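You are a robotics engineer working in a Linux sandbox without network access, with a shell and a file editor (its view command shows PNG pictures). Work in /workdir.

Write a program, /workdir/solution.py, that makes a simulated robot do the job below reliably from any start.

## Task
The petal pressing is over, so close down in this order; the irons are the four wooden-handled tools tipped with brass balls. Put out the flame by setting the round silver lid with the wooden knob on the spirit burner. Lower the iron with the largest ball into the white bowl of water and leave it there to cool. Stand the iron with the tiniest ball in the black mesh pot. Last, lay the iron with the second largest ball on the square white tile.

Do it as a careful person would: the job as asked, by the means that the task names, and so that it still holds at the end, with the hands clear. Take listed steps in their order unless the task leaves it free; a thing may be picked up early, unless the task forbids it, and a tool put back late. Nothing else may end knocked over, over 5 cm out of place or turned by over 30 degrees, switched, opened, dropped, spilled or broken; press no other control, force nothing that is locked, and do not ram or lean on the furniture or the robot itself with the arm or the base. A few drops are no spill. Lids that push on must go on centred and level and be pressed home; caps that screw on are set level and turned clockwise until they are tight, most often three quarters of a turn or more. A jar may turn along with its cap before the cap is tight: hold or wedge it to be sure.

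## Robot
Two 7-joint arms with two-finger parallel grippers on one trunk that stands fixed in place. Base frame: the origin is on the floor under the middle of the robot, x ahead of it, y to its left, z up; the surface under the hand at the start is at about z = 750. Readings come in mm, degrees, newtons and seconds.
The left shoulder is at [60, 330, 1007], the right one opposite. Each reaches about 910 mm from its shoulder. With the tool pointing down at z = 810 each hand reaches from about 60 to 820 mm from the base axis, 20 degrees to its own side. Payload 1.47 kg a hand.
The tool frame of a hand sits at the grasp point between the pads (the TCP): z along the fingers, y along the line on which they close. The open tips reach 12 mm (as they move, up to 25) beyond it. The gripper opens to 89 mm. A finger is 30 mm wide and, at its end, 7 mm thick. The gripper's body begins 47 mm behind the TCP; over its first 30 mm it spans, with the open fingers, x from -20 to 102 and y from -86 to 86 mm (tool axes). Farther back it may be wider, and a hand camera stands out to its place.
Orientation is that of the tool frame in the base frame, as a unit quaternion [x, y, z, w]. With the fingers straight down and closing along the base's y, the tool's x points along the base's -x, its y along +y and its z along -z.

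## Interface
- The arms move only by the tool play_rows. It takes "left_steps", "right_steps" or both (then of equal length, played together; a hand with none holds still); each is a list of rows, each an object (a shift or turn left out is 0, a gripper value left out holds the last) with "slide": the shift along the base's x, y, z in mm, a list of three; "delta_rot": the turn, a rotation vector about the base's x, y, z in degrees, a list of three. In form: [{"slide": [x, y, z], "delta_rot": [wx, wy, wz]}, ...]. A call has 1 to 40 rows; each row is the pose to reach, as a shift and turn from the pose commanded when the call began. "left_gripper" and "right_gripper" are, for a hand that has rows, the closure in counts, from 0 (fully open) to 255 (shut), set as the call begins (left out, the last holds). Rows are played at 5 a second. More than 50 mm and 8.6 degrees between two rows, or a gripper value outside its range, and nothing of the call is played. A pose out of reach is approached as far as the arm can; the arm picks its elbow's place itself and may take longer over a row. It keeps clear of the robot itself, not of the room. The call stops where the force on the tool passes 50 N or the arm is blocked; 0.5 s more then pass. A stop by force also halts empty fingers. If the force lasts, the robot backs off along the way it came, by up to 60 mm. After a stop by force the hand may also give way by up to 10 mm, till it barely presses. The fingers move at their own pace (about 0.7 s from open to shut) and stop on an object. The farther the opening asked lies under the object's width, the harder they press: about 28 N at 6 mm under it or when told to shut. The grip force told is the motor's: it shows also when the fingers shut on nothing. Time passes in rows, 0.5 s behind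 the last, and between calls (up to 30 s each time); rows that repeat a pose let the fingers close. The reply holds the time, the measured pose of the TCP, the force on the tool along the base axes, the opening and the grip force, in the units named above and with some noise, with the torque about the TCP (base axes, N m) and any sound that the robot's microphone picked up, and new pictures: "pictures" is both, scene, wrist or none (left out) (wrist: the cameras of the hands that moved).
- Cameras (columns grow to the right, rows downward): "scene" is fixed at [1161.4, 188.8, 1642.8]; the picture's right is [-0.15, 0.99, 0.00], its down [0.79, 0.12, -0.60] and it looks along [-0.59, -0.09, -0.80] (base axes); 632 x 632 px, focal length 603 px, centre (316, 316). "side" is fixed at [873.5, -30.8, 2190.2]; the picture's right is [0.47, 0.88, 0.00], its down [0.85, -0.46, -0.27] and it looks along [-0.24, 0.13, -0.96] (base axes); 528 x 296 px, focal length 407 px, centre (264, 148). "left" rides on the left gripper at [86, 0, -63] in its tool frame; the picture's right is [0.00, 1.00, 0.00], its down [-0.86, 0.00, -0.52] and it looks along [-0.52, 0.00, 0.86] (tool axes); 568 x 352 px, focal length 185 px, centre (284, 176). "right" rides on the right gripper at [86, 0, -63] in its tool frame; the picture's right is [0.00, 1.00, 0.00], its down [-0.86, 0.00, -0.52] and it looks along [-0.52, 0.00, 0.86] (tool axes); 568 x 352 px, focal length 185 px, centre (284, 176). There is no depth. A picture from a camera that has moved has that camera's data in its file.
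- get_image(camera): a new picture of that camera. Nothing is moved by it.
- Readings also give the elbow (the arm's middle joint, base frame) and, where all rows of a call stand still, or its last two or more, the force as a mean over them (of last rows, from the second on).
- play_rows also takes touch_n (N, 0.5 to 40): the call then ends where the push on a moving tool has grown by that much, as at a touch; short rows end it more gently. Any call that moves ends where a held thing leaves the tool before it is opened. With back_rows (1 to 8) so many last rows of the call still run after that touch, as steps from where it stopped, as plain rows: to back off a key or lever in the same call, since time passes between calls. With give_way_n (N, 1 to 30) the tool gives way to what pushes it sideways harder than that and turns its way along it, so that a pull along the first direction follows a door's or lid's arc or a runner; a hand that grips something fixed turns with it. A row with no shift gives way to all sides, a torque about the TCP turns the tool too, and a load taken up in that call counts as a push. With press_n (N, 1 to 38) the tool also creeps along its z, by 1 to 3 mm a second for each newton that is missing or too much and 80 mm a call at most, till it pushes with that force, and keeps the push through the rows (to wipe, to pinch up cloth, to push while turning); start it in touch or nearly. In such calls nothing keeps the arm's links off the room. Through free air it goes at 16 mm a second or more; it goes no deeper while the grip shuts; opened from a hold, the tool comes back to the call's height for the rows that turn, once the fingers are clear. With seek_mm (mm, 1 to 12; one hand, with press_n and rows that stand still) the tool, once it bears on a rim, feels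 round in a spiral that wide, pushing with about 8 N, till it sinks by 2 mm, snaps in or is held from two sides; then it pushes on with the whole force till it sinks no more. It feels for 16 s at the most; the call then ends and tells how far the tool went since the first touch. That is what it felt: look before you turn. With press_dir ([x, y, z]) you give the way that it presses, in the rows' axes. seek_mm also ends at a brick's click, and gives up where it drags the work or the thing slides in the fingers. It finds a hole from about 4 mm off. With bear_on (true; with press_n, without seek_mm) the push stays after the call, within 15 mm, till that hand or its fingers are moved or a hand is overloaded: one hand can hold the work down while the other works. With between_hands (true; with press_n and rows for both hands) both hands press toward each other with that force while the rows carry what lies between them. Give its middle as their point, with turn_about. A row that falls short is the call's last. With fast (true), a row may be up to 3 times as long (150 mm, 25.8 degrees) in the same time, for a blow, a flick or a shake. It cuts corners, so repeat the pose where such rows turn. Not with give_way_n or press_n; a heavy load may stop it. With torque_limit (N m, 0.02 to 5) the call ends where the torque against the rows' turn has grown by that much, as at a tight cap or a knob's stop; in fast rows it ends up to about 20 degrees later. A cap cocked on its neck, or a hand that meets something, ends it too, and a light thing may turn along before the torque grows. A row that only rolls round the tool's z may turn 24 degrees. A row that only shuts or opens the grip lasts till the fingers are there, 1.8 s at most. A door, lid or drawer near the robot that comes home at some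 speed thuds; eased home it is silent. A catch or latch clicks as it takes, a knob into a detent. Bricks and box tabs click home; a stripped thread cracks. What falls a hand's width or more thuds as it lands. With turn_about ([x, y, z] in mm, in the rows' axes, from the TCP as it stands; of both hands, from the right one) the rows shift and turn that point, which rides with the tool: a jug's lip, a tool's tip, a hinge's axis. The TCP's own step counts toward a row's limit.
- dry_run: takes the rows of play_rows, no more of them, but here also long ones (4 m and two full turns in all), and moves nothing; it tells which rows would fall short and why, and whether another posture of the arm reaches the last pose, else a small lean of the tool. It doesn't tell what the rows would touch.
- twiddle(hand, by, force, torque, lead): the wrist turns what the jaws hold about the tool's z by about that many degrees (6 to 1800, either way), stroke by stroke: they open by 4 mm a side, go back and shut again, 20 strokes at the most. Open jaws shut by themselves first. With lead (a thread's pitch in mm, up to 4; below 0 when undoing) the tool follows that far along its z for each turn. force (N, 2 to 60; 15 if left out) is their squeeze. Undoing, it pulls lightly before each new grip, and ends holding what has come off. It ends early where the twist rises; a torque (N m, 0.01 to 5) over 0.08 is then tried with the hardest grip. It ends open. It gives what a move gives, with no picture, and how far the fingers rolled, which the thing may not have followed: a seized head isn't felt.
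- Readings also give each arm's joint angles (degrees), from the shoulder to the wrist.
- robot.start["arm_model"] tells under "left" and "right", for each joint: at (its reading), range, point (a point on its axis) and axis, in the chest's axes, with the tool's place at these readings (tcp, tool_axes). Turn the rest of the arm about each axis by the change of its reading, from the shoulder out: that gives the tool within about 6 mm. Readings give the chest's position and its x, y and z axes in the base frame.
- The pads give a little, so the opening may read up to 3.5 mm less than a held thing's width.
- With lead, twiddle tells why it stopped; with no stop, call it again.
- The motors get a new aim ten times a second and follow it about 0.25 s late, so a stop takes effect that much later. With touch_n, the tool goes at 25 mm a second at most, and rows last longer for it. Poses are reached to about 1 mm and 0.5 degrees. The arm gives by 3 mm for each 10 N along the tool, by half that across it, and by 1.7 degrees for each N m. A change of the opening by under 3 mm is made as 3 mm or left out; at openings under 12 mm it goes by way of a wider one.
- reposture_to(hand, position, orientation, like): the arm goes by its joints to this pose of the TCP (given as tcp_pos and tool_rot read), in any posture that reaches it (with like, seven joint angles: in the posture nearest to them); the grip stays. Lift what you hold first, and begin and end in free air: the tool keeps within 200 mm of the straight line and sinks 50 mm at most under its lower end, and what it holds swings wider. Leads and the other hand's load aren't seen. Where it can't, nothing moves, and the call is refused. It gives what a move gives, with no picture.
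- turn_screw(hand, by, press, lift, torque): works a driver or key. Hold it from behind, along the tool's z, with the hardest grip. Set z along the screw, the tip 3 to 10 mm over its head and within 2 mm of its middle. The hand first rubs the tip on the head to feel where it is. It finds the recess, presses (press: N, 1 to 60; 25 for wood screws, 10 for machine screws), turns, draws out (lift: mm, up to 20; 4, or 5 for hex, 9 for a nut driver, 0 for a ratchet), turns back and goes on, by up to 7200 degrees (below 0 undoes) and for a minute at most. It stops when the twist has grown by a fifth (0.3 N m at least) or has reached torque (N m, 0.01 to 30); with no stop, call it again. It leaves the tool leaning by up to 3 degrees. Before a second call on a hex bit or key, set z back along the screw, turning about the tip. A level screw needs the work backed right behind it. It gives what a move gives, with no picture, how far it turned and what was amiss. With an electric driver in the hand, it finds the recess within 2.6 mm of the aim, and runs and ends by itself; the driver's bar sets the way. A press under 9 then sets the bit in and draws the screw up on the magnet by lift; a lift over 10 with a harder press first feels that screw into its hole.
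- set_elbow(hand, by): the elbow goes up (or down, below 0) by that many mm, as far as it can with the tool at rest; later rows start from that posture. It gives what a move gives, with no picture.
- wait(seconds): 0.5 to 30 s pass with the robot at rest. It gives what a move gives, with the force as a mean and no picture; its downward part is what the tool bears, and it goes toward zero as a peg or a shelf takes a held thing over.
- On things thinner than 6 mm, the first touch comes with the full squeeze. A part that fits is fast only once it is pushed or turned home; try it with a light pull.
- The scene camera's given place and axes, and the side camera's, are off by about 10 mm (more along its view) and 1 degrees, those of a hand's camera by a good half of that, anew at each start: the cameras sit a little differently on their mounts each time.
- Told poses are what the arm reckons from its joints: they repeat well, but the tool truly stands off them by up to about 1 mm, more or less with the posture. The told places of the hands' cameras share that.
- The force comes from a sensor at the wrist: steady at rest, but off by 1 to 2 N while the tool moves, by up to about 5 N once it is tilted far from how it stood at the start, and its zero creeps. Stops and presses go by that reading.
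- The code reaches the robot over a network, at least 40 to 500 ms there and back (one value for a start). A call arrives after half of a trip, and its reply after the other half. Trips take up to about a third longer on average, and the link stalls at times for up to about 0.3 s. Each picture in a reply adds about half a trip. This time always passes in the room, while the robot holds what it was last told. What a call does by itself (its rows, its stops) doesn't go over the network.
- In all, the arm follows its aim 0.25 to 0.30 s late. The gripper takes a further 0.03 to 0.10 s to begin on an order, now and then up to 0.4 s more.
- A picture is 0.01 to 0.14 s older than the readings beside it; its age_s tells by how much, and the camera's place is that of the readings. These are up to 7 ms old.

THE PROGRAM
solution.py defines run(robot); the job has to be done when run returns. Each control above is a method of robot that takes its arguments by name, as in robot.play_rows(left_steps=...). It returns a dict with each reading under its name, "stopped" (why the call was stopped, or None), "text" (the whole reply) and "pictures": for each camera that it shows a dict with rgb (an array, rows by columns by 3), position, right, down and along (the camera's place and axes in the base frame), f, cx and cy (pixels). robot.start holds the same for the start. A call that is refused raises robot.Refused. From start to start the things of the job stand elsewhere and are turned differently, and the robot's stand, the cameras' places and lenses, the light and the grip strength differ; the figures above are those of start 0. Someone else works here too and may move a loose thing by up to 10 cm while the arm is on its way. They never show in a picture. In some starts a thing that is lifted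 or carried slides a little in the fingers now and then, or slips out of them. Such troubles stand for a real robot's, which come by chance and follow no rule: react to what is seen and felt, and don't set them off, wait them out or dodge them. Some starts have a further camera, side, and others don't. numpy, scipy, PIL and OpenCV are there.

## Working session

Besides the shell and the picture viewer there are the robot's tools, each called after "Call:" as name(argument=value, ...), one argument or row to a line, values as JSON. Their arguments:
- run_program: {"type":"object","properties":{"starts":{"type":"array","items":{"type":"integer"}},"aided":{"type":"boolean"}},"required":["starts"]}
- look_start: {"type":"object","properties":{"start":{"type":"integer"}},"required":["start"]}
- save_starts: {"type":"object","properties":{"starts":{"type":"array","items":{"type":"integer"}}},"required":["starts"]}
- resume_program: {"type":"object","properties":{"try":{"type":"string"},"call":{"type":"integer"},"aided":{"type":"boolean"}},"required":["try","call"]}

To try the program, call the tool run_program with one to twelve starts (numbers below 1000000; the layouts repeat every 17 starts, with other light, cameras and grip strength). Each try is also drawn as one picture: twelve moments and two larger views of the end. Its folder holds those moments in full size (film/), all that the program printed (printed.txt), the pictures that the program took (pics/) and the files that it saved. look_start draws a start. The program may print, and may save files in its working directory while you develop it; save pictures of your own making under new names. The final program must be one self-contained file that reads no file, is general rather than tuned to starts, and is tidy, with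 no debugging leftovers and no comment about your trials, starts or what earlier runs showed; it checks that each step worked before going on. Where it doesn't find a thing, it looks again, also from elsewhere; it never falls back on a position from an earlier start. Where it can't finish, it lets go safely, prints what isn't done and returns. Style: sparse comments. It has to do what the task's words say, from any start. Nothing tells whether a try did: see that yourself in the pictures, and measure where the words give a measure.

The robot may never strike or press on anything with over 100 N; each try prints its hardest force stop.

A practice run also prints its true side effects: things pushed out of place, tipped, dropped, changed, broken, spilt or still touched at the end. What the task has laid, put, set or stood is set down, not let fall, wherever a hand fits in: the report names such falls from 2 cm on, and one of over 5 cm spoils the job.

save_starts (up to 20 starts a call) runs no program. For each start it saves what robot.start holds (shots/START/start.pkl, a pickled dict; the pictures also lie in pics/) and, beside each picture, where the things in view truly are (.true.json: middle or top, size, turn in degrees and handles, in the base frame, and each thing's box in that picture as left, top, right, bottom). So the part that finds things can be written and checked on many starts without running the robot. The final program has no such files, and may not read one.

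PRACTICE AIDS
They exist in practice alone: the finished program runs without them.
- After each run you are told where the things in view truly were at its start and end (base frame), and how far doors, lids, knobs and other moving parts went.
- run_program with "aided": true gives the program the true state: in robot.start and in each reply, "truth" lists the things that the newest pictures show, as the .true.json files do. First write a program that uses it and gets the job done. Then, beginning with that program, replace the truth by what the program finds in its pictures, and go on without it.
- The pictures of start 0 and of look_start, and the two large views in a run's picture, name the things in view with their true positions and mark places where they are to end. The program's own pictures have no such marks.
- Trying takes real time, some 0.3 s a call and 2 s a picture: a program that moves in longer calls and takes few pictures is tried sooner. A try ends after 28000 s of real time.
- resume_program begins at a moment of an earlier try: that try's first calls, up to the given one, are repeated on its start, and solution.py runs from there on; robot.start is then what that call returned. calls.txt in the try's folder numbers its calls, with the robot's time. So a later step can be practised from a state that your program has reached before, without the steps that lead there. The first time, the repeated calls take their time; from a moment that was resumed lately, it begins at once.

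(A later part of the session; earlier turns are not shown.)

```bash
cd /workdir && ls && wc -l src/* && cat src/p4_job.py
```

```text
__pycache__
b2.py
base_explore.py
build.sh
dev.py
devwrap.py
ed.py
exp3.py
kin0.py
m13.pkl
mont.py
pics
runs
shots
solution.py
src
start0
t1.py
t2.py
t3.py
t4.py
t5.py
t6.py
t7.py
t8.py
tab.py
v
   65 src/p0_head.py
  195 src/p1_cam.py
  391 src/p2_things.py
  184 src/p3_arm.py
  646 src/p4_job.py
 1481 total
# ---------------------------------------------------------------- the job

KINDS = {"lid": Lid, "burner": Burner, "bowl": Bowl, "pot": Pot, "tile": Tile}
IRONS = ("large iron", "medium iron", "small iron", "tiny iron")
OVER_CLUTTER = TABLE + 72
HOVER = 45.0
# Where the right hand's camera looks (x, y), from how far, and the hand's yaw and tilt; mirrored for the left.
SURVEY = ((400, -130, 350, 160, 15), (720, -100, 390, 130, 0), (420, -120, 360, 80, 5), (430, -140, 340, 0, 15))
LOOKOUTS = ((420, 0, 420, 110, 20), (700, -50, 430, 140, 5), (380, -320, 400, 90, 20), (650, -350, 420, 110, 10))


def lowest(balls):
    return float((balls[:, 2] - balls[:, 3]).min())


def turn_between(a, b):
    return rot(unit(np.cross(a, b)) * np.degrees(np.arccos(np.clip(a @ b, -1, 1))))


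def shifted(thing, other):
    if isinstance(thing, Iron):
        return float(np.linalg.norm(thing.station([0, 180]) - other.station([0, 180]), axis=1).max())
    return apart(thing.place, other.place)


def iron_grasp(station, tilt, iron):
    """The hand's pose on a handle, with the camera toward the ball and the finger tips clear of what is below."""
    frame = tool_frame(iron.x[3], tilt)
    floor = lowest(iron.balls()[:5])
    floor = TABLE if floor < TABLE + 3 else floor
    spot = iron.station(station)
    tips = finger_reach(26) * -frame[2, 2] + 15 * abs(frame[2, 0])
    return spot - frame[:, 2] * max((floor + 2 + tips - spot[2]) / -frame[2, 2], 9), frame


def lid_grasp(yaw, lid):
    frame = tool_frame(yaw)
    if elevation(lid.axis) < 85:
        frame = turn_between(UP, lid.axis) @ frame
    return lid.place - 12 * frame[:, 2], frame


def arc(pose, pivot, centre, degrees):
    """The hand keeps its frame while the pivot in its fingers rises on an arc about the centre."""
    axis = unit(np.cross(UP, centre - pivot))
    return [(pose[0] + (rot(axis * angle) - np.eye(3)) @ (pivot - centre), pose[1])
            for angle in np.linspace(0, degrees, int(abs(degrees) / 4) + 2)]


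class Hold:
    """A thing in a hand, as it was with the hand at one pose."""

    def __init__(self, thing, pose):
        self.thing, (self.p, self.frame) = thing, pose

    def thing_at(self, pose):
        turn = pose[1] @ self.frame.T
        return self.thing.moved(pose[0] - turn @ self.p, turn)

    def pose_for(self, point, goal, turn):
        """The hand's pose that turns the thing and brings one of its points to the goal."""
        return goal + turn @ (self.p - point), turn @ self.frame

    def pointing(self, yaw, rise):
        """The turn that points an iron this way without rolling it."""
        return tool_frame(yaw, rise) @ tool_frame(*self.thing.x[3:5]).T

    @property
    def pivot(self):
        """The point of an iron's axis that lies between the pads."""
        pads = self.p + 14 * self.frame[:, 2]
        return self.thing.place + self.thing.axis * ((pads - self.thing.place) @ self.thing.axis)


class Job:
    def __init__(self, robot):
        self.robot = robot
        readings = dict(robot.start)
        self.arms = [Arm(robot, hand, readings) for hand in HANDS]
        self.cameras = {name: Camera(name) for name in ("scene", *HANDS)}
        self.things = {}
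        self.burning = True
        self.carried = self.hold = None

    # ---- looking

    def view(self, name, picture, mask_fingers=True):
        gap, blockers = None, []
        for arm in self.arms:
            if arm.hand == name:
                gap = arm.gap if mask_fingers else None
            else:
                blockers += [(ball[:3], ball[3] + 8) for ball in arm.model.balls(arm.joints, arm.gap)]
                blockers += [(ball[:3], ball[3] + 5) for ball in finger_balls(*arm.pose, arm.gap)]
        return View(self.cameras[name], picture, gap, blockers)

    def look(self, names=None, mask_fingers=True):
        return [self.view(name, self.robot.get_image(camera=name)["pictures"][name], mask_fingers)
                for name in names or ("scene", self.arm.hand)]

    def aim(self, x, y, distance, yaw, tilt):
        frame = tool_frame(yaw, tilt)
        self.travel(np.array([x, y, TABLE]) - frame @ (LENS + distance * SIGHT), frame)

    def views_from(self, spots):
        for x, y, distance, yaw, tilt in spots:
            try:
                self.aim(x, -self.arm.side * y, distance, -self.arm.side * yaw, tilt)
            except OutOfReach:
                continue
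            yield self.look([self.arm.hand])[0]

    def survey(self):
        views = [self.view(name, picture) for name, picture in self.robot.start["pictures"].items()
                 if name in self.cameras]
        for spots in (SURVEY, LOOKOUTS, SURVEY):
            fresh = []
            for arm in self.arms:
                self.use(arm)
                fresh += self.look(["scene"]) + list(self.views_from(spots))
            views += fresh
            balance_colours(views)
            if calibrate(views) > 1.5:
                continue
            irons = sorted(find(Iron, fresh)[:len(IRONS)], key=lambda iron: -iron.radius)
            if len(irons) == len(IRONS):
                self.things.update(zip(IRONS, irons))
            for name, kind in KINDS.items():
                for thing in [thing for thing in find(kind, fresh) if self.could_be(name, thing)][:1]:
                    self.things[name] = thing
            if len(self.things) == len(KINDS) + len(IRONS):
                return
        raise Trouble("not found: " + ", ".join(name for name in (*KINDS, *IRONS) if name not in self.things))

    def could_be(self, name, thing):
        irons = {other: self.things[other] for other in IRONS if other in self.things}
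        if name in IRONS:
            return name == min(irons, key=lambda other: abs(irons[other].radius - thing.radius))
        return name != "lid" or all(np.linalg.norm(iron.ball - thing.place) > 22 for iron in irons.values())

    def spot(self, name, views, everywhere=False):
        """Finds a known thing anew in the views; returns it, or None."""
        last = self.things[name]
        kind = type(last)
        options = [fit(last, views, (5, 3, 2.5), kind.tracking)]
        if everywhere or options[0].support < kind.enough + 0.15 or shifted(options[0], last) > 3:
            grid = WORKSPACE if everywhere else Grid(last.place - 230, last.place + 230, 2.0)
            options += [thing for thing in find(kind, views, grid)
                        if options[0].support < kind.enough or shifted(thing, options[0]) > 3]
        options = [thing for thing in options if thing.support >= kind.enough and self.could_be(name, thing)]
        if not options:
            return None
        self.things[name] = max(options, key=lambda thing: thing.support)
        return self.things[name]

    def locate(self, name):
        """Where a thing is now: seen from here, else from higher up, else from all round."""
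        if self.spot(name, self.look()):
            return self.things[name]
        with contextlib.suppress(OutOfReach):
            self.travel(self.arm.pose[0] + 120 * UP, self.arm.pose[1])
        views = self.look()
        if self.spot(name, views, True) or self.spot(name, views[1:]):
            return self.things[name]
        for arm in [self.arm] + [arm for arm in self.arms if arm is not self.arm and not self.hold]:
            self.use(arm)
            before = []
            for view in self.views_from(LOOKOUTS):
                if self.spot(name, [view, *before, *self.look(["scene"])], True) or self.spot(name, [view], True):
                    return self.things[name]
                before = [view]
        raise Trouble(f"the {name} is nowhere to be seen")

    def refresh(self):
        views = self.look(self.cameras)
        for name in self.things:
            if name != "burner":
                self.spot(name, views)

    # ---- moving

    def obstacles(self, *but):
        balls = [thing.balls() for name, thing in self.things.items() if name not in (*but, self.carried)]
        if self.burning and "burner" in self.things and "burner" not in but:
            balls.append([(*(self.things["burner"].place + height * UP), 35) for height in range(10, 130, 25)])
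        return np.vstack([np.zeros((0, 4)), *balls])

    def body(self, pose):
        balls = [hand_balls(*pose, self.arm.gap), finger_balls(*pose, self.arm.gap)]
        return np.vstack(balls + ([self.hold.thing_at(pose).balls()] if self.hold else []))

    def play(self, poses, gap=None, touch=None):
        """Follows the poses; returns whether a touch ended the move."""
        stopped = self.arm.follow(poses, gap, touch)
        if self.hold and (self.arm.gap < 8 or "left the tool" in (stopped or "")):
            name, self.carried, self.hold = self.carried, None, None
            raise Trouble(f"the {name} slipped out of the fingers")
        if stopped and touch is None:
            raise Trouble(stopped)
        return bool(stopped)

    def go(self, p, frame=None, step=15.0, touch=None):
        return self.play(self.arm.line(p, frame, step, 4.0), touch=touch)

    def travel(self, p, frame, gap=None, but=()):
        """Goes to a pose by a way that clears everything on the table."""
        arm, obstacles = self.arm, self.obstacles(*but)
        pace = (25.0, 5.0) if self.hold else (40.0, 7.5)
        ends = [arm.pose, (p, frame)]
        if np.linalg.norm(p - ends[0][0]) < 15 and np.linalg.norm(rotvec(frame @ ends[0][1].T)) < 8:
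            self.play(arm.line(p, frame, *pace), gap)
            return
        for extra in range(0, 241, 30):
            rises = [max(OVER_CLUTTER + extra - lowest(self.body(end)), 0) for end in ends]
            first, second = [(end[0] + rise * UP, end[1]) for end, rise in zip(ends, rises)]
            across = arm.line(*second, *pace, start=first)
            bodies = [self.body(pose) for pose in across]
            if all(lowest(body) > OVER_CLUTTER - 3 and clearance(body, obstacles) > 12 for body in bodies):
                break
        up = arm.line(*first, *pace) if rises[0] else []
        down = arm.line(p, frame, *pace, start=second) if rises[1] else []
        if arm.can_follow(up + across + down):
            self.play(up + across, gap)
        else:
            self.play(arm.line(first[0] + 50 * UP, None, *pace), gap)
            arm.reposture(second[0] + 50 * UP, frame, like=(p, frame))
            down = arm.line(p, frame, *pace)
        self.play(down)
        if np.linalg.norm(arm.pose[0] - p) > 8:
            raise OutOfReach("the arm fell short")

    def use(self, arm):
        """Makes this the working arm, with the other one out of its way."""
        for other in self.arms:
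            if other is not arm:
                self.park(other)
        self.arm = arm

    def park(self, arm):
        self.arm = arm
        spot = np.array([380, 470 * arm.side, TABLE + 370])
        if np.linalg.norm(arm.pose[0] - spot) > 20:
            self.travel(spot, tool_frame(-90 * arm.side), OPEN)

    # ---- taking hold and letting go

    def crowding(self, pose, gap, *but):
        """A cost for how near the hand comes to other things."""
        obstacles = self.obstacles(*but)
        fingers, hand = (clearance(balls(*pose, gap), obstacles) for balls in (finger_balls, hand_balls))
        return max(4 - fingers, 0) + max(15 - hand, 0) / 3

    def grasp(self, name, choose):
        """choose() gives the arm, the opening, and the hand's pose as a function of the thing's."""
        for _ in range(6):
            planned = self.things[name]
            arm, gap, pose_on = choose()
            self.use(arm)
            p, frame = pose_on(planned)
            self.travel(p + HOVER * UP, frame, gap, but=[name])
            thing = self.locate(name)
            if shifted(thing, planned) > 8 or np.linalg.norm(self.arm.pose[0] - p) > HOVER + 10:
                continue
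            p, frame = pose_on(thing)
            self.go(p + (HOVER - 10) * UP, frame)
            touched = self.go(p, frame, 12, touch=5) and arm.pose[0][2] > p[2] + 2.5
            still = fit(thing, self.look([arm.hand], mask_fingers=False), (4, 2.5), type(thing).tracking)
            DEBUG('at grasp', touched, still.x, still.support, shifted(still, thing))
            if touched or still.support < 0.45 or apart(still.place, thing.place) > 4:
                self.go(arm.pose[0] + HOVER * UP)
                self.locate(name)
                continue
            arm.grip(0)
            if 15 < arm.gap < 33:
                self.carried, self.hold = name, Hold(thing, arm.pose)
                return
            arm.grip(gap)
            self.go(arm.pose[0] + HOVER * UP)
        raise Trouble(f"no grip on the {name}")

    def iron_grasps(self, name, stations, tilts):
        """The reachable grasps of an iron as (cost, arm, opening, pose function), the cheapest first."""
        iron, grasps = self.things[name], []
        styles = [(0.3 * i + 0.5 * j, functools.partial(iron_grasp, station, tilt))
                  for i, station in enumerate(stations) for j, tilt in enumerate(tilts)]
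        for arm in self.arms:
            strains = arm.model.postures([pose_on(iron) for _, pose_on in styles])[1]
            for strain, (cost, pose_on) in zip(strains, styles):
                crowding, gap = min((self.crowding(pose_on(iron), gap, name) + (46 - gap) / 20, gap)
                                    for gap in (46, 40, 35))
                if np.isfinite(strain):
                    grasps.append((strain + cost + crowding, arm, gap, pose_on))
        if not grasps:
            raise OutOfReach(f"the {name} is out of reach")
        return sorted(grasps, key=lambda grasp: grasp[0])

    def lift_iron(self, swings):
        """A heavy ball swings down till the handle bears on the hand, so the handle is raised about it first."""
        if swings:
            hold = self.hold
            slack = max(np.degrees(np.arccos(hold.thing.axis @ hold.frame[:, 2])) - 41, 0)
            self.play(arc(self.arm.pose, hold.pivot, hold.thing.ball, slack))
            turn = hold.pointing(hold.thing.x[3], hold.thing.x[4] - slack)
            self.hold = Hold(hold.thing.moved(hold.thing.ball - turn @ hold.thing.ball, turn), self.arm.pose)
        self.go(self.arm.pose[0] + 75 * UP)
        self.inspect_hold()

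    def inspect_hold(self):
        """Measures how the thing sits in the fingers; returns how far it is from where it was thought to be."""
        for _ in range(2):
            views, pose = self.look(mask_fingers=False), self.arm.pose
            hold = Hold(self.hold.thing_at(pose), pose)
            expected, frame = hold.thing, pose[1]
< truncated lines 350-375 >
... range(6):
            planned, pose = self.things[name], plan()
            self.travel(*pose, but=[name])
            slid = self.inspect_hold()
            moved = shifted(self.locate(name), planned)
            if slid < 8 and moved < 8 and np.linalg.norm(self.arm.pose[0] - pose[0]) < 10:
                return
        raise Trouble(f"could not line up with the {name}")

    def let_go(self, gap, retreat):
        self.things[self.carried] = self.hold.thing_at(self.arm.pose)
        self.carried = self.hold = None
        for opening in np.arange(self.arm.gap + 5, gap - 4, 10):
            self.arm.grip(opening)
        self.arm.grip(gap)
        self.go(self.arm.pose[0] + retreat, step=12)

    def lying_pose(self, middle, yaw):
        """The hand's pose with the held iron lying level there, and the iron's pivot and ball."""
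        iron, hold, along = self.hold.thing, self.hold, direction(yaw)
        pivot, ball = (middle + along * ((point - iron.middle) @ iron.axis) for point in (hold.pivot, iron.ball))
        return hold.pose_for(hold.pivot, pivot, tool_frame(yaw, self.grasp_tilt()) @ hold.frame.T), pivot, ball

    def grasp_tilt(self):
        return float(np.clip(90 - np.degrees(np.arccos(self.hold.thing.axis @ self.hold.frame[:, 2])), -10, 20))

    def laying_poses(self, middle, yaw):
        """From the ball's touching down to the handle's."""
        pose, pivot, ball = self.lying_pose(middle, yaw)
        return arc(pose, pivot, ball, max(-self.hold.thing_at(pose).x[4], 0))[::-1]

    def lay_iron(self, middle, yaw):
        poses = [(p + 2 * UP, frame) for p, frame in self.laying_poses(middle, yaw)]
        self.travel(poses[0][0] + 40 * UP, poses[0][1])
        if self.go(*poses[0], step=10, touch=6) and self.arm.pose[0][2] > poses[0][0][2] + 8:
            raise Trouble("something is in the way")
        self.play(poses, touch=6)
        self.go(self.arm.pose[0] - 8 * UP, step=1.5, touch=3)
        self.let_go(42, 70 * UP)

    def put_back(self):
        """Sets down what is held where it was taken from, and leaves the hand open and clear."""
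        if self.hold:
            home = self.things[self.carried]
            if isinstance(home, Iron):
                self.lay_iron(home.middle, home.x[3])
            else:
                p, frame = self.hold.pose_for(self.hold.thing.place, home.place, np.eye(3))
                self.travel(p + 20 * UP, frame)
                self.go(p - 10 * UP, step=3, touch=3)
                self.let_go(42, 70 * UP)
        elif lowest(self.body(self.arm.pose)) < TABLE + 150:
            self.go(self.arm.pose[0] + 60 * UP)
        self.arm.grip(OPEN)

    # ---- the lid

    def choose_lid_grasp(self):
        lid, seat, options = self.things["lid"], self.things["burner"].place + 30 * UP, []
        yaws = np.arange(0, 360, 20)
        for arm in self.arms:
            poses = [lid_grasp(yaw, lid) for yaw in yaws] + [(seat, tool_frame(yaw)) for yaw in yaws]
            strains = arm.model.postures(poses)[1].reshape(2, -1).sum(0)
            for yaw, strain, pose in zip(yaws, strains, poses):
                hides_burner = abs(np.cos(np.radians(yaw - azimuth(seat - lid.place))))
                options.append((strain + hides_burner + self.crowding(pose, 50, "lid"), arm, yaw))
        cost, arm, yaw = min(options, key=lambda option: option[0])
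        if not np.isfinite(cost):
            raise OutOfReach("the lid or the burner is out of reach")
        return arm, 50, functools.partial(lid_grasp, yaw)

    def lid_pose(self, offset):
        """The hand's pose with the lid level and this far from its seat."""
        lid = self.hold.thing
        turn = turn_between(lid.axis, UP) if elevation(lid.axis) < 87 else np.eye(3)
        return self.hold.pose_for(lid.mouth, self.things["burner"].seat + offset, turn)

    def lid_is_on(self, lid):
        seat = self.things["burner"].seat
        return apart(lid.mouth, seat) < 8 and abs(lid.mouth[2] - seat[2]) < 5

    def seat_lid(self):
        for miss in np.vstack([[0, 0], [0, 0], circle(3.5, 6)]):
            p, frame = self.lid_pose(np.append(miss, 0))
            self.go(p + 20 * UP, frame, touch=5)
            if not self.go(p - 8 * UP, frame, step=2, touch=3):
                self.go(p + 60 * UP, frame)
                return False
            self.inspect_hold()
            if self.lid_is_on(self.hold.thing):
                return True
            self.go(self.arm.pose[0] + 15 * UP)
        return False

    def cover_burner(self):
        if not self.lid_is_on(self.things["lid"]):
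            self.grasp("lid", self.choose_lid_grasp)
            self.go(self.arm.pose[0] + 40 * UP)
            self.inspect_hold()
            sideways = self.arm.pose[1][:, 1] * (1, 1, 0)
            sideways *= np.sign(sideways @ (self.arm.pose[0] - self.things["burner"].place))
            for _ in range(3):
                self.bring_over("burner", lambda: self.lid_pose(95 * sideways + 55 * UP))
                self.go(*self.lid_pose(45 * UP))
                if self.seat_lid():
                    break
            else:
                raise Trouble("the lid doesn't go onto the burner")
            self.let_go(42, 90 * UP)
        if not self.lid_is_on(self.locate("lid")):
            raise Trouble("the lid isn't on the burner")
        if self.flame_shows():
            self.arm.call("wait", seconds=3)
            if self.flame_shows():
                raise Trouble("the flame still burns")
        self.burning = False

    def flame_shows(self):
        points = self.things["burner"].place + np.outer(np.linspace(35, 60, 10), UP)
        shares = [view.sample(view.layers["wood"], view.project(points)[None]).mean()
                  for view in self.look(self.cameras) if view.sees(points).all()]
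        DEBUG('flame', shares)
        return min(shares, default=0) > 0.5

    # ---- the bowl

    def quench_pose(self, hold, yaw, height):
        bowl, iron = self.things["bowl"], hold.thing
        rest = bowl.place + 4 * direction(yaw) + (iron.radius - Bowl.DEPTH + height) * UP
        return hold.pose_for(iron.ball, rest, hold.pointing(yaw, -36.5))

    def quench_yaw(self):
        """The heading in the bowl that is easy on the arm and keeps the handle clear of the work to come."""
        yaws = np.arange(0, 360, 15)
        poses = [self.quench_pose(self.hold, yaw, 0) for yaw in yaws]
        costs = self.arm.model.postures(poses)[1] + np.abs(wrap(yaws - self.hold.thing.x[3])) / 120
        later = [self.things[name].station(s) for name in ("tiny iron", "medium iron") for s in (0, 100, 200)]
        later += [self.things["tile"].place, self.things["pot"].place, self.things["pot"].place - (150, 0, 0)]
        for i, pose in enumerate(poses):
            room = min(apart(self.hold.thing_at(pose).station(20), spot) for spot in later)
            costs[i] += self.crowding(pose, 50, "bowl") + 3 * ramp(room, 170, 50)
        if not np.isfinite(costs.min()):
            raise OutOfReach("the bowl is out of reach")
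        return yaws[costs.argmin()]

    def is_in_bowl(self, name):
        bowl, radius = self.things["bowl"], self.things[name].radius
        places, axes = [], []
        for yaw, beyond in itertools.product(range(0, 360, 2), (-8, 0, 8, 16)):
            axes.append(direction(yaw, -32 + 0.45 * beyond))
            ball = bowl.place + beyond * direction(yaw) + (radius - Bowl.DEPTH) * UP
            places.append(ball - axes[-1] * (Iron.SHAFT_END + radius - Iron.NECK))
        iron = best_iron(places, axes, radius, self.look())
        DEBUG('in bowl', iron.x, iron.ball, iron.support, iron.seen)
        if iron.support < 0.5 or apart(iron.ball, bowl.place) > 30 or iron.ball[2] > bowl.place[2] - 20:
            return False
        self.things[name] = iron
        return True

    def quench(self, name="large iron"):
        self.grasp(name, lambda: self.iron_grasps(name, (82, 74, 90), (10, 0, 22))[0][1:])
        self.lift_iron(swings=True)
        self.bring_over("bowl", lambda: self.quench_pose(self.hold, self.quench_yaw(), 68))
        yaw = self.hold.thing.x[3]
        self.go(*self.quench_pose(self.hold, yaw, 60))
        if not self.go(*self.quench_pose(self.hold, yaw, 8), step=8, touch=3):
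            self.go(*self.quench_pose(self.hold, yaw, -4), step=1.5, touch=2)
        if self.arm.pose[0][2] > self.quench_pose(self.hold, yaw, 12)[0][2]:
            raise Trouble("the iron met something above the bowl's bottom")
        self.let_go(50, 100 * UP)
        if not self.is_in_bowl(name):
            raise Trouble("the iron isn't in the bowl")

    # ---- the pot

    def standing_poses(self, arm, hold):
        """Poses that stand the iron on the pot's floor, leaning a little, as (cost, pose), the cheapest first."""
        pot, iron, poses = self.things["pot"], hold.thing, []
        outward = unit(pot.place - arm.model.shoulder)
        for yaw, roll in itertools.product(range(0, 360, 20), range(0, 360, 15)):
            axis = direction(yaw, -72)
            turn = rot(axis * roll) @ turn_between(iron.axis, axis)
            fingers = turn @ hold.frame[:, 2]
            if fingers[2] < -0.2 and fingers @ outward > 0.1:
                poses.append(self.standing_pose(hold, turn))
        if not poses:
            return []
        places, frames = (np.array(part) for part in zip(*poses))
        joints, costs = arm.model.postures(poses)
        costs += arm.model.solve(places + Pot.ENTRY * UP, frames, joints)[1]
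        obstacles = self.obstacles()
        for i in np.flatnonzero(np.isfinite(costs)):
            balls = arm.model.balls(joints[i], 60)
            room = min(clearance(balls, obstacles), lowest(balls) - TABLE - 45)
            costs[i] += 2 * ramp(room, 30, 5) if room > 5 else np.inf
        return [(costs[i], poses[i]) for i in np.argsort(costs) if np.isfinite(costs[i])]

    def standing_pose(self, hold, turn):
        iron = hold.thing
        foot = self.things["pot"].place + 12 * direction(azimuth(turn @ iron.axis)) + (iron.radius - Pot.DEPTH) * UP
        return hold.pose_for(iron.ball, foot, turn)

    def choose_standing_grasp(self, name):
        options, grasps = [], self.iron_grasps(name, (42, 32), (35, 22, 45, 10))
        for arm in self.arms:
            for cost, _, gap, pose_on in [grasp for grasp in grasps if grasp[1] is arm]:
                poses = self.standing_poses(arm, Hold(self.things[name], pose_on(self.things[name])))
                if poses:
                    options.append((cost + poses[0][0], arm, gap, pose_on))
                    break
        DEBUG('stand options', [(round(o[0], 2), o[1].hand, o[2], o[3].args) for o in options])
        return min(options or grasps, key=lambda option: option[0])[1:]

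    def pose_over_pot(self):
        here = self.arm.pose[1]
        options = self.standing_poses(self.arm, self.hold)
        if not options:
            raise OutOfReach("the pot is out of reach")
        p, frame = min(options, key=lambda o: o[0] + np.linalg.norm(rotvec(o[1][1] @ here.T)) / 200)[1]
        return p + Pot.ENTRY * UP, frame

    def is_in_pot(self, name):
        pot, radius = self.things["pot"], self.things[name].radius
        places, axes = [], []
        for yaw, beyond, skew in itertools.product(range(0, 360, 4), range(0, 35, 4), (-12, 0, 12)):
            axes.append(direction(yaw, -74 + 0.52 * beyond))
            ball = pot.place + beyond * direction(yaw) + skew * direction(yaw + 90) + (radius - Pot.DEPTH) * UP
            places.append(ball - axes[-1] * (Iron.SHAFT_END + radius - Iron.NECK))
        iron = best_iron(places, axes, radius, self.look())
        DEBUG('in pot', iron.x, iron.ball, iron.support, iron.seen)
        if iron.support < 0.3 or apart(iron.ball, pot.place) > 45 or iron.x[4] > -45:
            return False
        self.things[name] = iron
        return True

    def stand_in_pot(self, name="tiny iron"):
        self.grasp(name, lambda: self.choose_standing_grasp(name))
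        self.lift_iron(swings=False)
        self.bring_over("pot", self.pose_over_pot)
        p, frame = self.standing_pose(self.hold, np.eye(3))
        self.go(p + (Pot.ENTRY - 8) * UP, frame)
        if not self.go(p + 8 * UP, frame, step=8, touch=3):
            self.go(p - 8 * UP, frame, step=1.5, touch=2)
        if self.arm.pose[0][2] > p[2] + 14:
            self.go(p + Pot.ENTRY * UP, frame)
            raise Trouble("the iron met something above the pot's floor")
        self.let_go(60, -65 * frame[:, 2])
        if not self.is_in_pot(name):
            raise Trouble("the iron isn't in the pot")

    # ---- the tile

    def tile_place(self):
        """The iron goes along the diagonal that suits the arm best."""
        tile = self.things["tile"]
        middle, yaws = tile.place + Iron.THICKEST * UP, tile.x[3] + np.arange(45, 360, 90)
        poses = [self.lying_pose(middle, yaw)[0] for yaw in yaws]
        costs = self.arm.model.postures(poses)[1] + np.abs(wrap(yaws - self.hold.thing.x[3])) / 120
        costs += [self.crowding(pose, 42) for pose in poses]
        if not np.isfinite(costs.min()):
            raise OutOfReach("the tile is out of reach")
        return middle, yaws[costs.argmin()]

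    def pose_over_tile(self):
        p, frame = self.laying_poses(*self.tile_place())[0]
        return p + 65 * UP, frame

    def is_on_tile(self, name):
        iron, tile = self.locate(name), self.locate("tile")
        ends = (np.array([iron.station(13), iron.ball]) - tile.place) @ rot(UP * tile.x[3])
        return np.abs(ends[:, :2]).max() < Tile.HALF - 5 and np.abs(ends[:, 2] - Iron.THICKEST).max() < 8

    def lay_on_tile(self, name="medium iron"):
        self.grasp(name, lambda: self.iron_grasps(name, (92, 82, 72), (10, 0, 22))[0][1:])
        self.lift_iron(swings=False)
        self.bring_over("tile", self.pose_over_tile)
        self.lay_iron(*self.tile_place())
        if not self.is_on_tile(name):
            raise Trouble("the iron isn't on the tile")

    # ---- all together

    def attempt(self, title, step):
        for _ in range(5):
            try:
                self.refresh()
                step()
                return True
            except (Trouble, self.robot.Refused) as trouble:
                print(f"{title}: {trouble}")
            with contextlib.suppress(Trouble, self.robot.Refused):
                self.put_back()
        return False


def run(robot):
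    job = Job(robot)
    steps = [("lid on the burner", job.cover_burner), ("largest iron into the bowl", job.quench),
             ("tiniest iron into the pot", job.stand_in_pot), ("second largest iron onto the tile", job.lay_on_tile)]
    try:
        job.survey()
        while steps and job.attempt(*steps[0]):
            steps.pop(0)
        job.park(job.arm)
    except (Trouble, robot.Refused) as trouble:
        print(trouble)
    print("Not done: " + "; ".join(title for title, _ in steps) if steps else "Done.")
```

```bash
cd /workdir && cat src/p0_head.py src/p3_arm.py devwrap.py build.sh
```

```text
"""Closes down a petal-pressing table: lid on the burner, three irons to the bowl, the pot and the tile."""
import contextlib
import functools
import itertools

import cv2
import numpy as np
from scipy import ndimage
from scipy.optimize import least_squares
from scipy.spatial.transform import Rotation

TABLE = 750.0
UP = np.array([0.0, 0.0, 1.0])
HANDS = ("left", "right")


# ---------------------------------------------------------------- geometry

def unit(v):
    v = np.asarray(v, float)
    return v / np.maximum(np.linalg.norm(v, axis=-1, keepdims=True), 1e-9)


def wrap(angle):
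    return (angle + 180) % 360 - 180


def ramp(x, zero, one):
    return np.clip((x - zero) / (one - zero), 0, 1)


def rot(vector):
    return Rotation.from_rotvec(vector, degrees=True).as_matrix()


def rotvec(matrix):
    return Rotation.from_matrix(matrix).as_rotvec(degrees=True)


def direction(yaw, rise=0.0):
    a, b = np.radians(yaw), np.radians(rise)
    return np.array([np.cos(a) * np.cos(b), np.sin(a) * np.cos(b), np.sin(b)])


def azimuth(v):
    return np.degrees(np.arctan2(v[1], v[0]))


def elevation(v):
    return np.degrees(np.arctan2(v[2], np.hypot(v[0], v[1])))


def at_height(p, z):
    return np.array([p[0], p[1], z], float)


def apart(a, b):
    return float(np.hypot(a[0] - b[0], a[1] - b[1]))


def tool_frame(yaw, tilt=0.0):
    """Fingers down, camera side toward yaw; tilt swings the fingers toward yaw."""
    return rot(UP * yaw) @ rot([0, -tilt, 0]) @ np.diag([1.0, -1.0, -1.0])


# ---------------------------------------------------------------- arms

OPEN = 89.0
LENS = np.array([86.0, 0.0, -63.0])
SIGHT = np.array([-0.52, 0.0, 0.854])


class Trouble(Exception):
    """A step did not go as planned."""


class OutOfReach(Trouble):
    """No posture of the arm gets there."""


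def finger_reach(gap):
    """How far the finger tips stand beyond the TCP at this opening."""
    return np.interp(gap, [0, 20, 45, 65, 89], [25, 24.5, 22.5, 19, 12])


def swing_and_yaw(frame):
    swing = unit(np.cross(-UP, frame[:, 2])) * np.degrees(np.arccos(np.clip(-frame[2, 2], -1, 1)))
    return swing, azimuth(rot(-swing) @ frame[:, 0])


def hand_balls(p, frame, gap):
    """The gripper without its finger ends, as rows of x, y, z, radius."""
    side = 26 + 0.38 * gap
    balls = np.array([(*LENS, 21), (58, 0, -105, 16), (-46, 0, -100, 24), (0, side, -40, 22), (0, -side, -40, 22),
                      (0, 24, -90, 38), (0, -24, -90, 38), (0, 0, -135, 46), (0, 0, -185, 44), (0, 0, -240, 52)], float)
    balls[:, :3] = balls[:, :3] @ frame.T + p
    return balls


def finger_balls(p, frame, gap):
    tip = finger_reach(gap)
    balls = np.array([(x, y * (gap / 2 + r), z, r) for x in (-11, 0, 11) for y in (-1, 1)
                      for z, r in ((tip - 4, 4), (tip - 16, 5), (tip - 30, 7))], float)
    balls[:, :3] = balls[:, :3] @ frame.T + p
    return balls


def clearance(balls, others):
    if not len(others):
        return np.inf
    between = np.linalg.norm(balls[:, None, :3] - others[None, :, :3], axis=2)
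    return float((between - balls[:, None, 3] - others[None, :, 3]).min())


class Kinematics:
    def __init__(self, start, hand):
        model = start["arm_model"][hand]
        chest, origin = np.array(start["chest axes"]), np.array(start["chest position"])
        self.rest = np.array(model["at"])
        self.low, self.high = np.array(model["range"], float).T + [[2], [-2]]
        self.low[3] = 30  # the elbow is straight a little below this
        self.points = np.array(model["point"]) @ chest + origin
        self.axes = unit(np.array(model["axis"]) @ chest)
        self.tcp = np.array(model["tcp"]) @ chest + origin
        self.tool = (np.array(model["tool_axes"]) @ chest).T
        self.shoulder = self.points[0]

    def forward(self, q):
        turn, shift, points, axes = np.tile(np.eye(3), (len(q), 1, 1)), np.zeros((len(q), 3)), [], []
        for i in range(7):
            points.append(turn @ self.points[i] + shift)
            axes.append(turn @ self.axes[i])
            turn = turn @ rot(np.outer(q[:, i] - self.rest[i], self.axes[i]))
            shift = points[-1] - turn @ self.points[i]
        return turn @ self.tcp + shift, turn @ self.tool, np.stack(points, 1), np.stack(axes, 1)

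    def solve(self, places, frames, q):
        """Joint angles for many poses at once, and each posture's strain (infinite out of reach)."""
        for i in range(70):
            tcp, tool, points, axes = self.forward(q)
            miss = np.hstack([places - tcp, 200 * np.radians(rotvec(frames @ tool.transpose(0, 2, 1)))])
            jt = np.concatenate([np.cross(axes, tcp[:, None] - points), 200 * axes], 2)
            j = jt.transpose(0, 2, 1)
            ease = np.maximum(self.low + 15 - q, 0) - np.maximum(q - self.high + 15, 0)
            ease[:, 2] -= 0.15 * q[:, 2]
            ease = np.radians(ease[..., None]) * (0.3 if i < 55 else 0)
            step = jt @ np.linalg.solve(j @ jt + 60 * np.eye(6), miss[..., None] - j @ ease) + ease
            step = np.degrees(step[..., 0])
            q = np.clip(q + step / np.maximum(np.abs(step).max(1, keepdims=True) / 15, 1), self.low, self.high)
        room = np.minimum(q - self.low, self.high - q)
        strain = (ramp(room, 25, 0) ** 2).sum(1) + (q[:, 2] / 90) ** 2 + (q[:, 4] / 110) ** 2 + ramp(q[:, 5], 20, -5)
        return q, np.where(np.linalg.norm(miss, axis=1) < 1, strain, np.inf)

    def postures(self, poses):
        """The easiest posture for each pose, and its strain."""
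        places, frames = (np.array(part) for part in zip(*poses))
        seeds = np.array([(-0.8 * swivel, 10, swivel, 95, 0, 70, roll)
                          for swivel, roll in ((0, -120), (0, 0), (0, 120), (-50, -80), (50, 80))], float)
        q = np.tile(seeds, (len(poses), 1, 1))
        q[:, :, 0] += np.sign(self.axes[0, 2]) * azimuth((places - self.shoulder).T)[:, None]
        q, strain = self.solve(places.repeat(len(seeds), 0), frames.repeat(len(seeds), 0), q.reshape(-1, 7))
        best = strain.reshape(len(poses), -1).argmin(1) + len(seeds) * np.arange(len(poses))
        return q[best], strain[best]

    def balls(self, q, gap):
        """The arm from the shoulder to the gripper, as rows of x, y, z, radius."""
        tcp, tool, points, axes = (part[0] for part in self.forward(np.array([q], float)))
        back = axes[4] * np.sign(axes[4] @ (points[3] - points[4]))
        chain = [points[0], points[2], points[3], points[4] + 230 * back, points[4]]
        links = np.vstack([np.linspace(a, b, 5) for a, b in zip(chain, chain[1:])])
        return np.vstack([np.column_stack([links, np.linspace(66, 54, len(links))]), hand_balls(tcp, tool, gap)])


class Arm:
    def __init__(self, robot, hand, readings):
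        self.robot, self.hand, self.readings = robot, hand, readings
        self.model = Kinematics(robot.start, hand)
        self.side = np.sign(self.model.shoulder[1])

    @property
    def pose(self):
        return (np.array(self.readings[self.hand + "_tcp_pos"], float),
                Rotation.from_quat(self.readings[self.hand + "_tool_rot"]).as_matrix())

    @property
    def gap(self):
        return self.readings[self.hand + "_finger_gap"]

    @property
    def joints(self):
        return np.array(self.readings[self.hand + "_joint angles"], float)

    def line(self, p, frame=None, step=35.0, turn=7.0, start=None):
        """Poses on a straight way, turning in the sense that keeps the last joint in its range."""
        p0, frame0 = start or self.pose
        frame = frame0 if frame is None else frame
        (swing0, yaw0), (swing1, yaw1) = swing_and_yaw(frame0), swing_and_yaw(frame)
        out0, out1 = (azimuth(a - 150 * f[:, 2] - self.model.shoulder) for a, f in ((p0, frame0), (p, frame)))
        yaw = wrap(yaw1 - yaw0)
        if abs(yaw) > 40:
            before = wrap(yaw0 - out0)
            if start is None and abs(before) > 120:
                before = (yaw0 - out0) % (-360 * np.sign(self.joints[6] * self.model.axes[0, 2] or 1))
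            yaw = out1 + wrap(yaw1 - out1) - out0 - before
        n = int(max(np.linalg.norm(p - p0) / step, np.hypot(yaw, np.linalg.norm(swing1 - swing0)) / turn)) + 1
        pace = np.ones(n) if n < 3 else np.concatenate([[0.3, 0.7], np.ones(n - 2), [0.7, 0.3]])
        return [(p0 + (p - p0) * t, rot(swing0 + (swing1 - swing0) * t) @ tool_frame(yaw0 + yaw * t))
                for t in np.cumsum(pace) / pace.sum()]

    def rows(self, poses):
        p0, frame0 = self.pose
        return {self.hand + "_steps": [{"slide": (p - p0).tolist(), "delta_rot": rotvec(frame @ frame0.T).tolist()}
                                       for p, frame in poses]}

    def can_follow(self, poses):
        picked = np.unique(np.linspace(0, len(poses) - 1, 30).round().astype(int))
        reply = self.robot.dry_run(**self.rows([poses[i] for i in picked]))
        DEBUG('dry', reply['text'][:200])
        return self.hand + " hand would fall short" not in reply

    def call(self, control, **arguments):
        reply = getattr(self.robot, control)(**arguments)
        self.readings.update(reply)
        return reply

    def follow(self, poses, gap=None, touch=None):
        """Plays the poses and returns why the arm stopped early, or None."""
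        options = {} if touch is None else {"touch_n": touch}
        if gap is not None:
            options[self.hand + "_gripper"] = int(np.clip(round(255 * (1 - gap / OPEN)), 0, 255))
        for i in range(0, len(poses), 24):
            stopped = self.call("play_rows", **self.rows(poses[i:i + 24]), **options)["stopped"]
            if stopped:
                return stopped
        return None

    def reposture(self, p, frame, like):
        """Goes to a pose by the joints, in a posture that suits the pose like."""
        joints = self.model.postures([like])[0][0]
        try:
            self.call("reposture_to", hand=self.hand, position=p.tolist(), like=joints.tolist(),
                      orientation=Rotation.from_matrix(frame).as_quat().tolist())
        except self.robot.Refused as refusal:
            raise OutOfReach(str(refusal)) from refusal

    def grip(self, gap):
        self.follow([self.pose] * 2, gap)




# ---- dev wrapper
import pickle, time, traceback, sys
np.set_printoptions(precision=1, suppress=True, linewidth=200, legacy='1.25')
_LOG = open('log.txt', 'w'); _S = dict(t=0); _T = {}; _SH = []
def DEBUG(*a): print(_S['t'], *a, file=_LOG, flush=True)
_NAMES = {'lid': 'snuffer lid', 'burner': 'spirit burner', 'bowl': 'water bowl', 'pot': 'pen pot', 'tile': 'ceramic tile', **{n: n.replace(' ', ' ball ') for n in IRONS}}
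def _err(name, th):
    t = _T.get(_NAMES[name])
    if t is None or th is None: return ''
    c = np.array(t.get('top', t.get('centre')))
    m = th.middle + 1.2 * th.axis if name in IRONS else th.place - 13 * th.axis if name == 'lid' else th.place - UP * {'burner': 21, 'bowl': 27, 'pot': 48, 'tile': 0 if 'top' in t else 4}[name]
    return f"ERR {m - c} true {c} {t['yaw']} {t.get('tilt')}" + (' BIG' if np.abs(m - c).max() > 3.5 else '')
class _Proxy:
    def __init__(s, r):
        s.r = r; s.start = r.start; s.Refused = r.Refused; s.note(r.start)
    def note(s, o):
        for t in o.get('truth', []): _T[t['name']] = t
        _S.update({k: v for k, v in o.items() if k not in ('pictures', 'text', 'truth', 'arm_model')})
    def __getattr__(s, n):
        def f(**k):
            try: o = getattr(s.r, n)(**k)
            except s.Refused as e: DEBUG('REFUSED', n, e); raise
            s.note(o)
            if n in ('play_rows', 'reposture_to', 'wait'):
                h = k.get('hand') or ('left' if 'left_steps' in k else 'right')
                who = '<'.join(x.name for x in traceback.extract_stack()[-2::-1] if x.name not in ('call', 'follow', 'play', 'go'))[:44]
                DEBUG('  mv' if n == 'play_rows' else n.upper(), who, h[0], len(k.get(h + '_steps', [])), o[h + '_tcp_pos'], 'F', o[h + '_force'], 'gap', o[h + '_finger_gap'], o[h + '_grasp_force'], np.round(o[h + '_joint angles']).astype(int), (o['stopped'] or '').replace('the force on the tool changed by as much as was asked', 'TOUCH')[:90], [l for l in o['text'].split('\n') if 'sound' in l or 'heard' in l] or '')
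            return o
        return f
_view = Job.view
def _v(self, name, picture, mask_fingers=True):
    v = _view(self, name, picture, mask_fingers)
    st = [x.name for x in traceback.extract_stack()]
    tag = 'survey' if 'survey' in st else '/'.join(x for x in st[st.index('attempt') + 1:-1] if x not in ('look', '<listcomp>', '<lambda>') and x[0] != '_') if 'attempt' in st else 'other'
    _SH.append(dict(picture, rgb=cv2.imencode('.png', np.asarray(picture['rgb'], np.uint8))[1], clear=np.packbits(v.clear > .5), cam=name, tag=tag, state=dict(_S), truth=dict(_T), things={k: t.x for k, t in self.things.items()}, carried=self.carried, hold=self.hold and self.hold.thing_at(self.arm.pose).x, arm=self.arm.hand))
    v.index = len(_SH) - 1
    return v
Job.view = _v
_spot = Job.spot
def _sp(self, name, views, everywhere=False):
    last = self.things[name]; r = _spot(self, name, views, everywhere)
    DEBUG('spot', name, [v.index for v in views], 'NONE' if r is None else f'{r.x} sup {r.support:.2f} seen {r.seen:.1f}' + (f' MOVED {shifted(r, last):.0f}' if shifted(r, last) > 5 else ''), _err(name, r))
    return r
Job.spot = _sp
_ih = Job.inspect_hold
def _i(self, *a, **k):
    r = _ih(self, *a, **k); DEBUG('held', self.carried, len(_SH) - 1, 'SLID' if r > 4 else 'slid', round(r, 1), _err(self.carried, self.hold.thing)); return r
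Job.inspect_hold = _i
_sv = Job.survey
def _s(self):
    _sv(self)
    for k, t in self.things.items(): DEBUG('found', k, t.x, round(t.support, 2), _err(k, t))
    _S['cams'] = {k: (c.mount, c.gains) for k, c in self.cameras.items()}; DEBUG('mounts', {k: c.mount for k, c in self.cameras.items()})
Job.survey = _s
_run = run; _print = print
def print(*a, **k):
    if 'file' not in k: DEBUG('PRINT', *a)
    _print(*a, **k)
def run(robot):
    try: _run(_Proxy(robot))
    finally:
        DEBUG('cpu', time.process_time()); pickle.dump(dict(shots=_SH, cams=_S.get('cams'), start={k: v for k, v in robot.start.items() if k != 'pictures'}), open('shots.pkl', 'wb'))
#!/bin/bash
cd /workdir
if [ "$1" = final ]; then cat src/p*.py | grep -v 'DEBUG' > solution.py; else cat src/p*.py devwrap.py > solution.py; fi
python3 -m py_compile solution.py && wc -l solution.py
```

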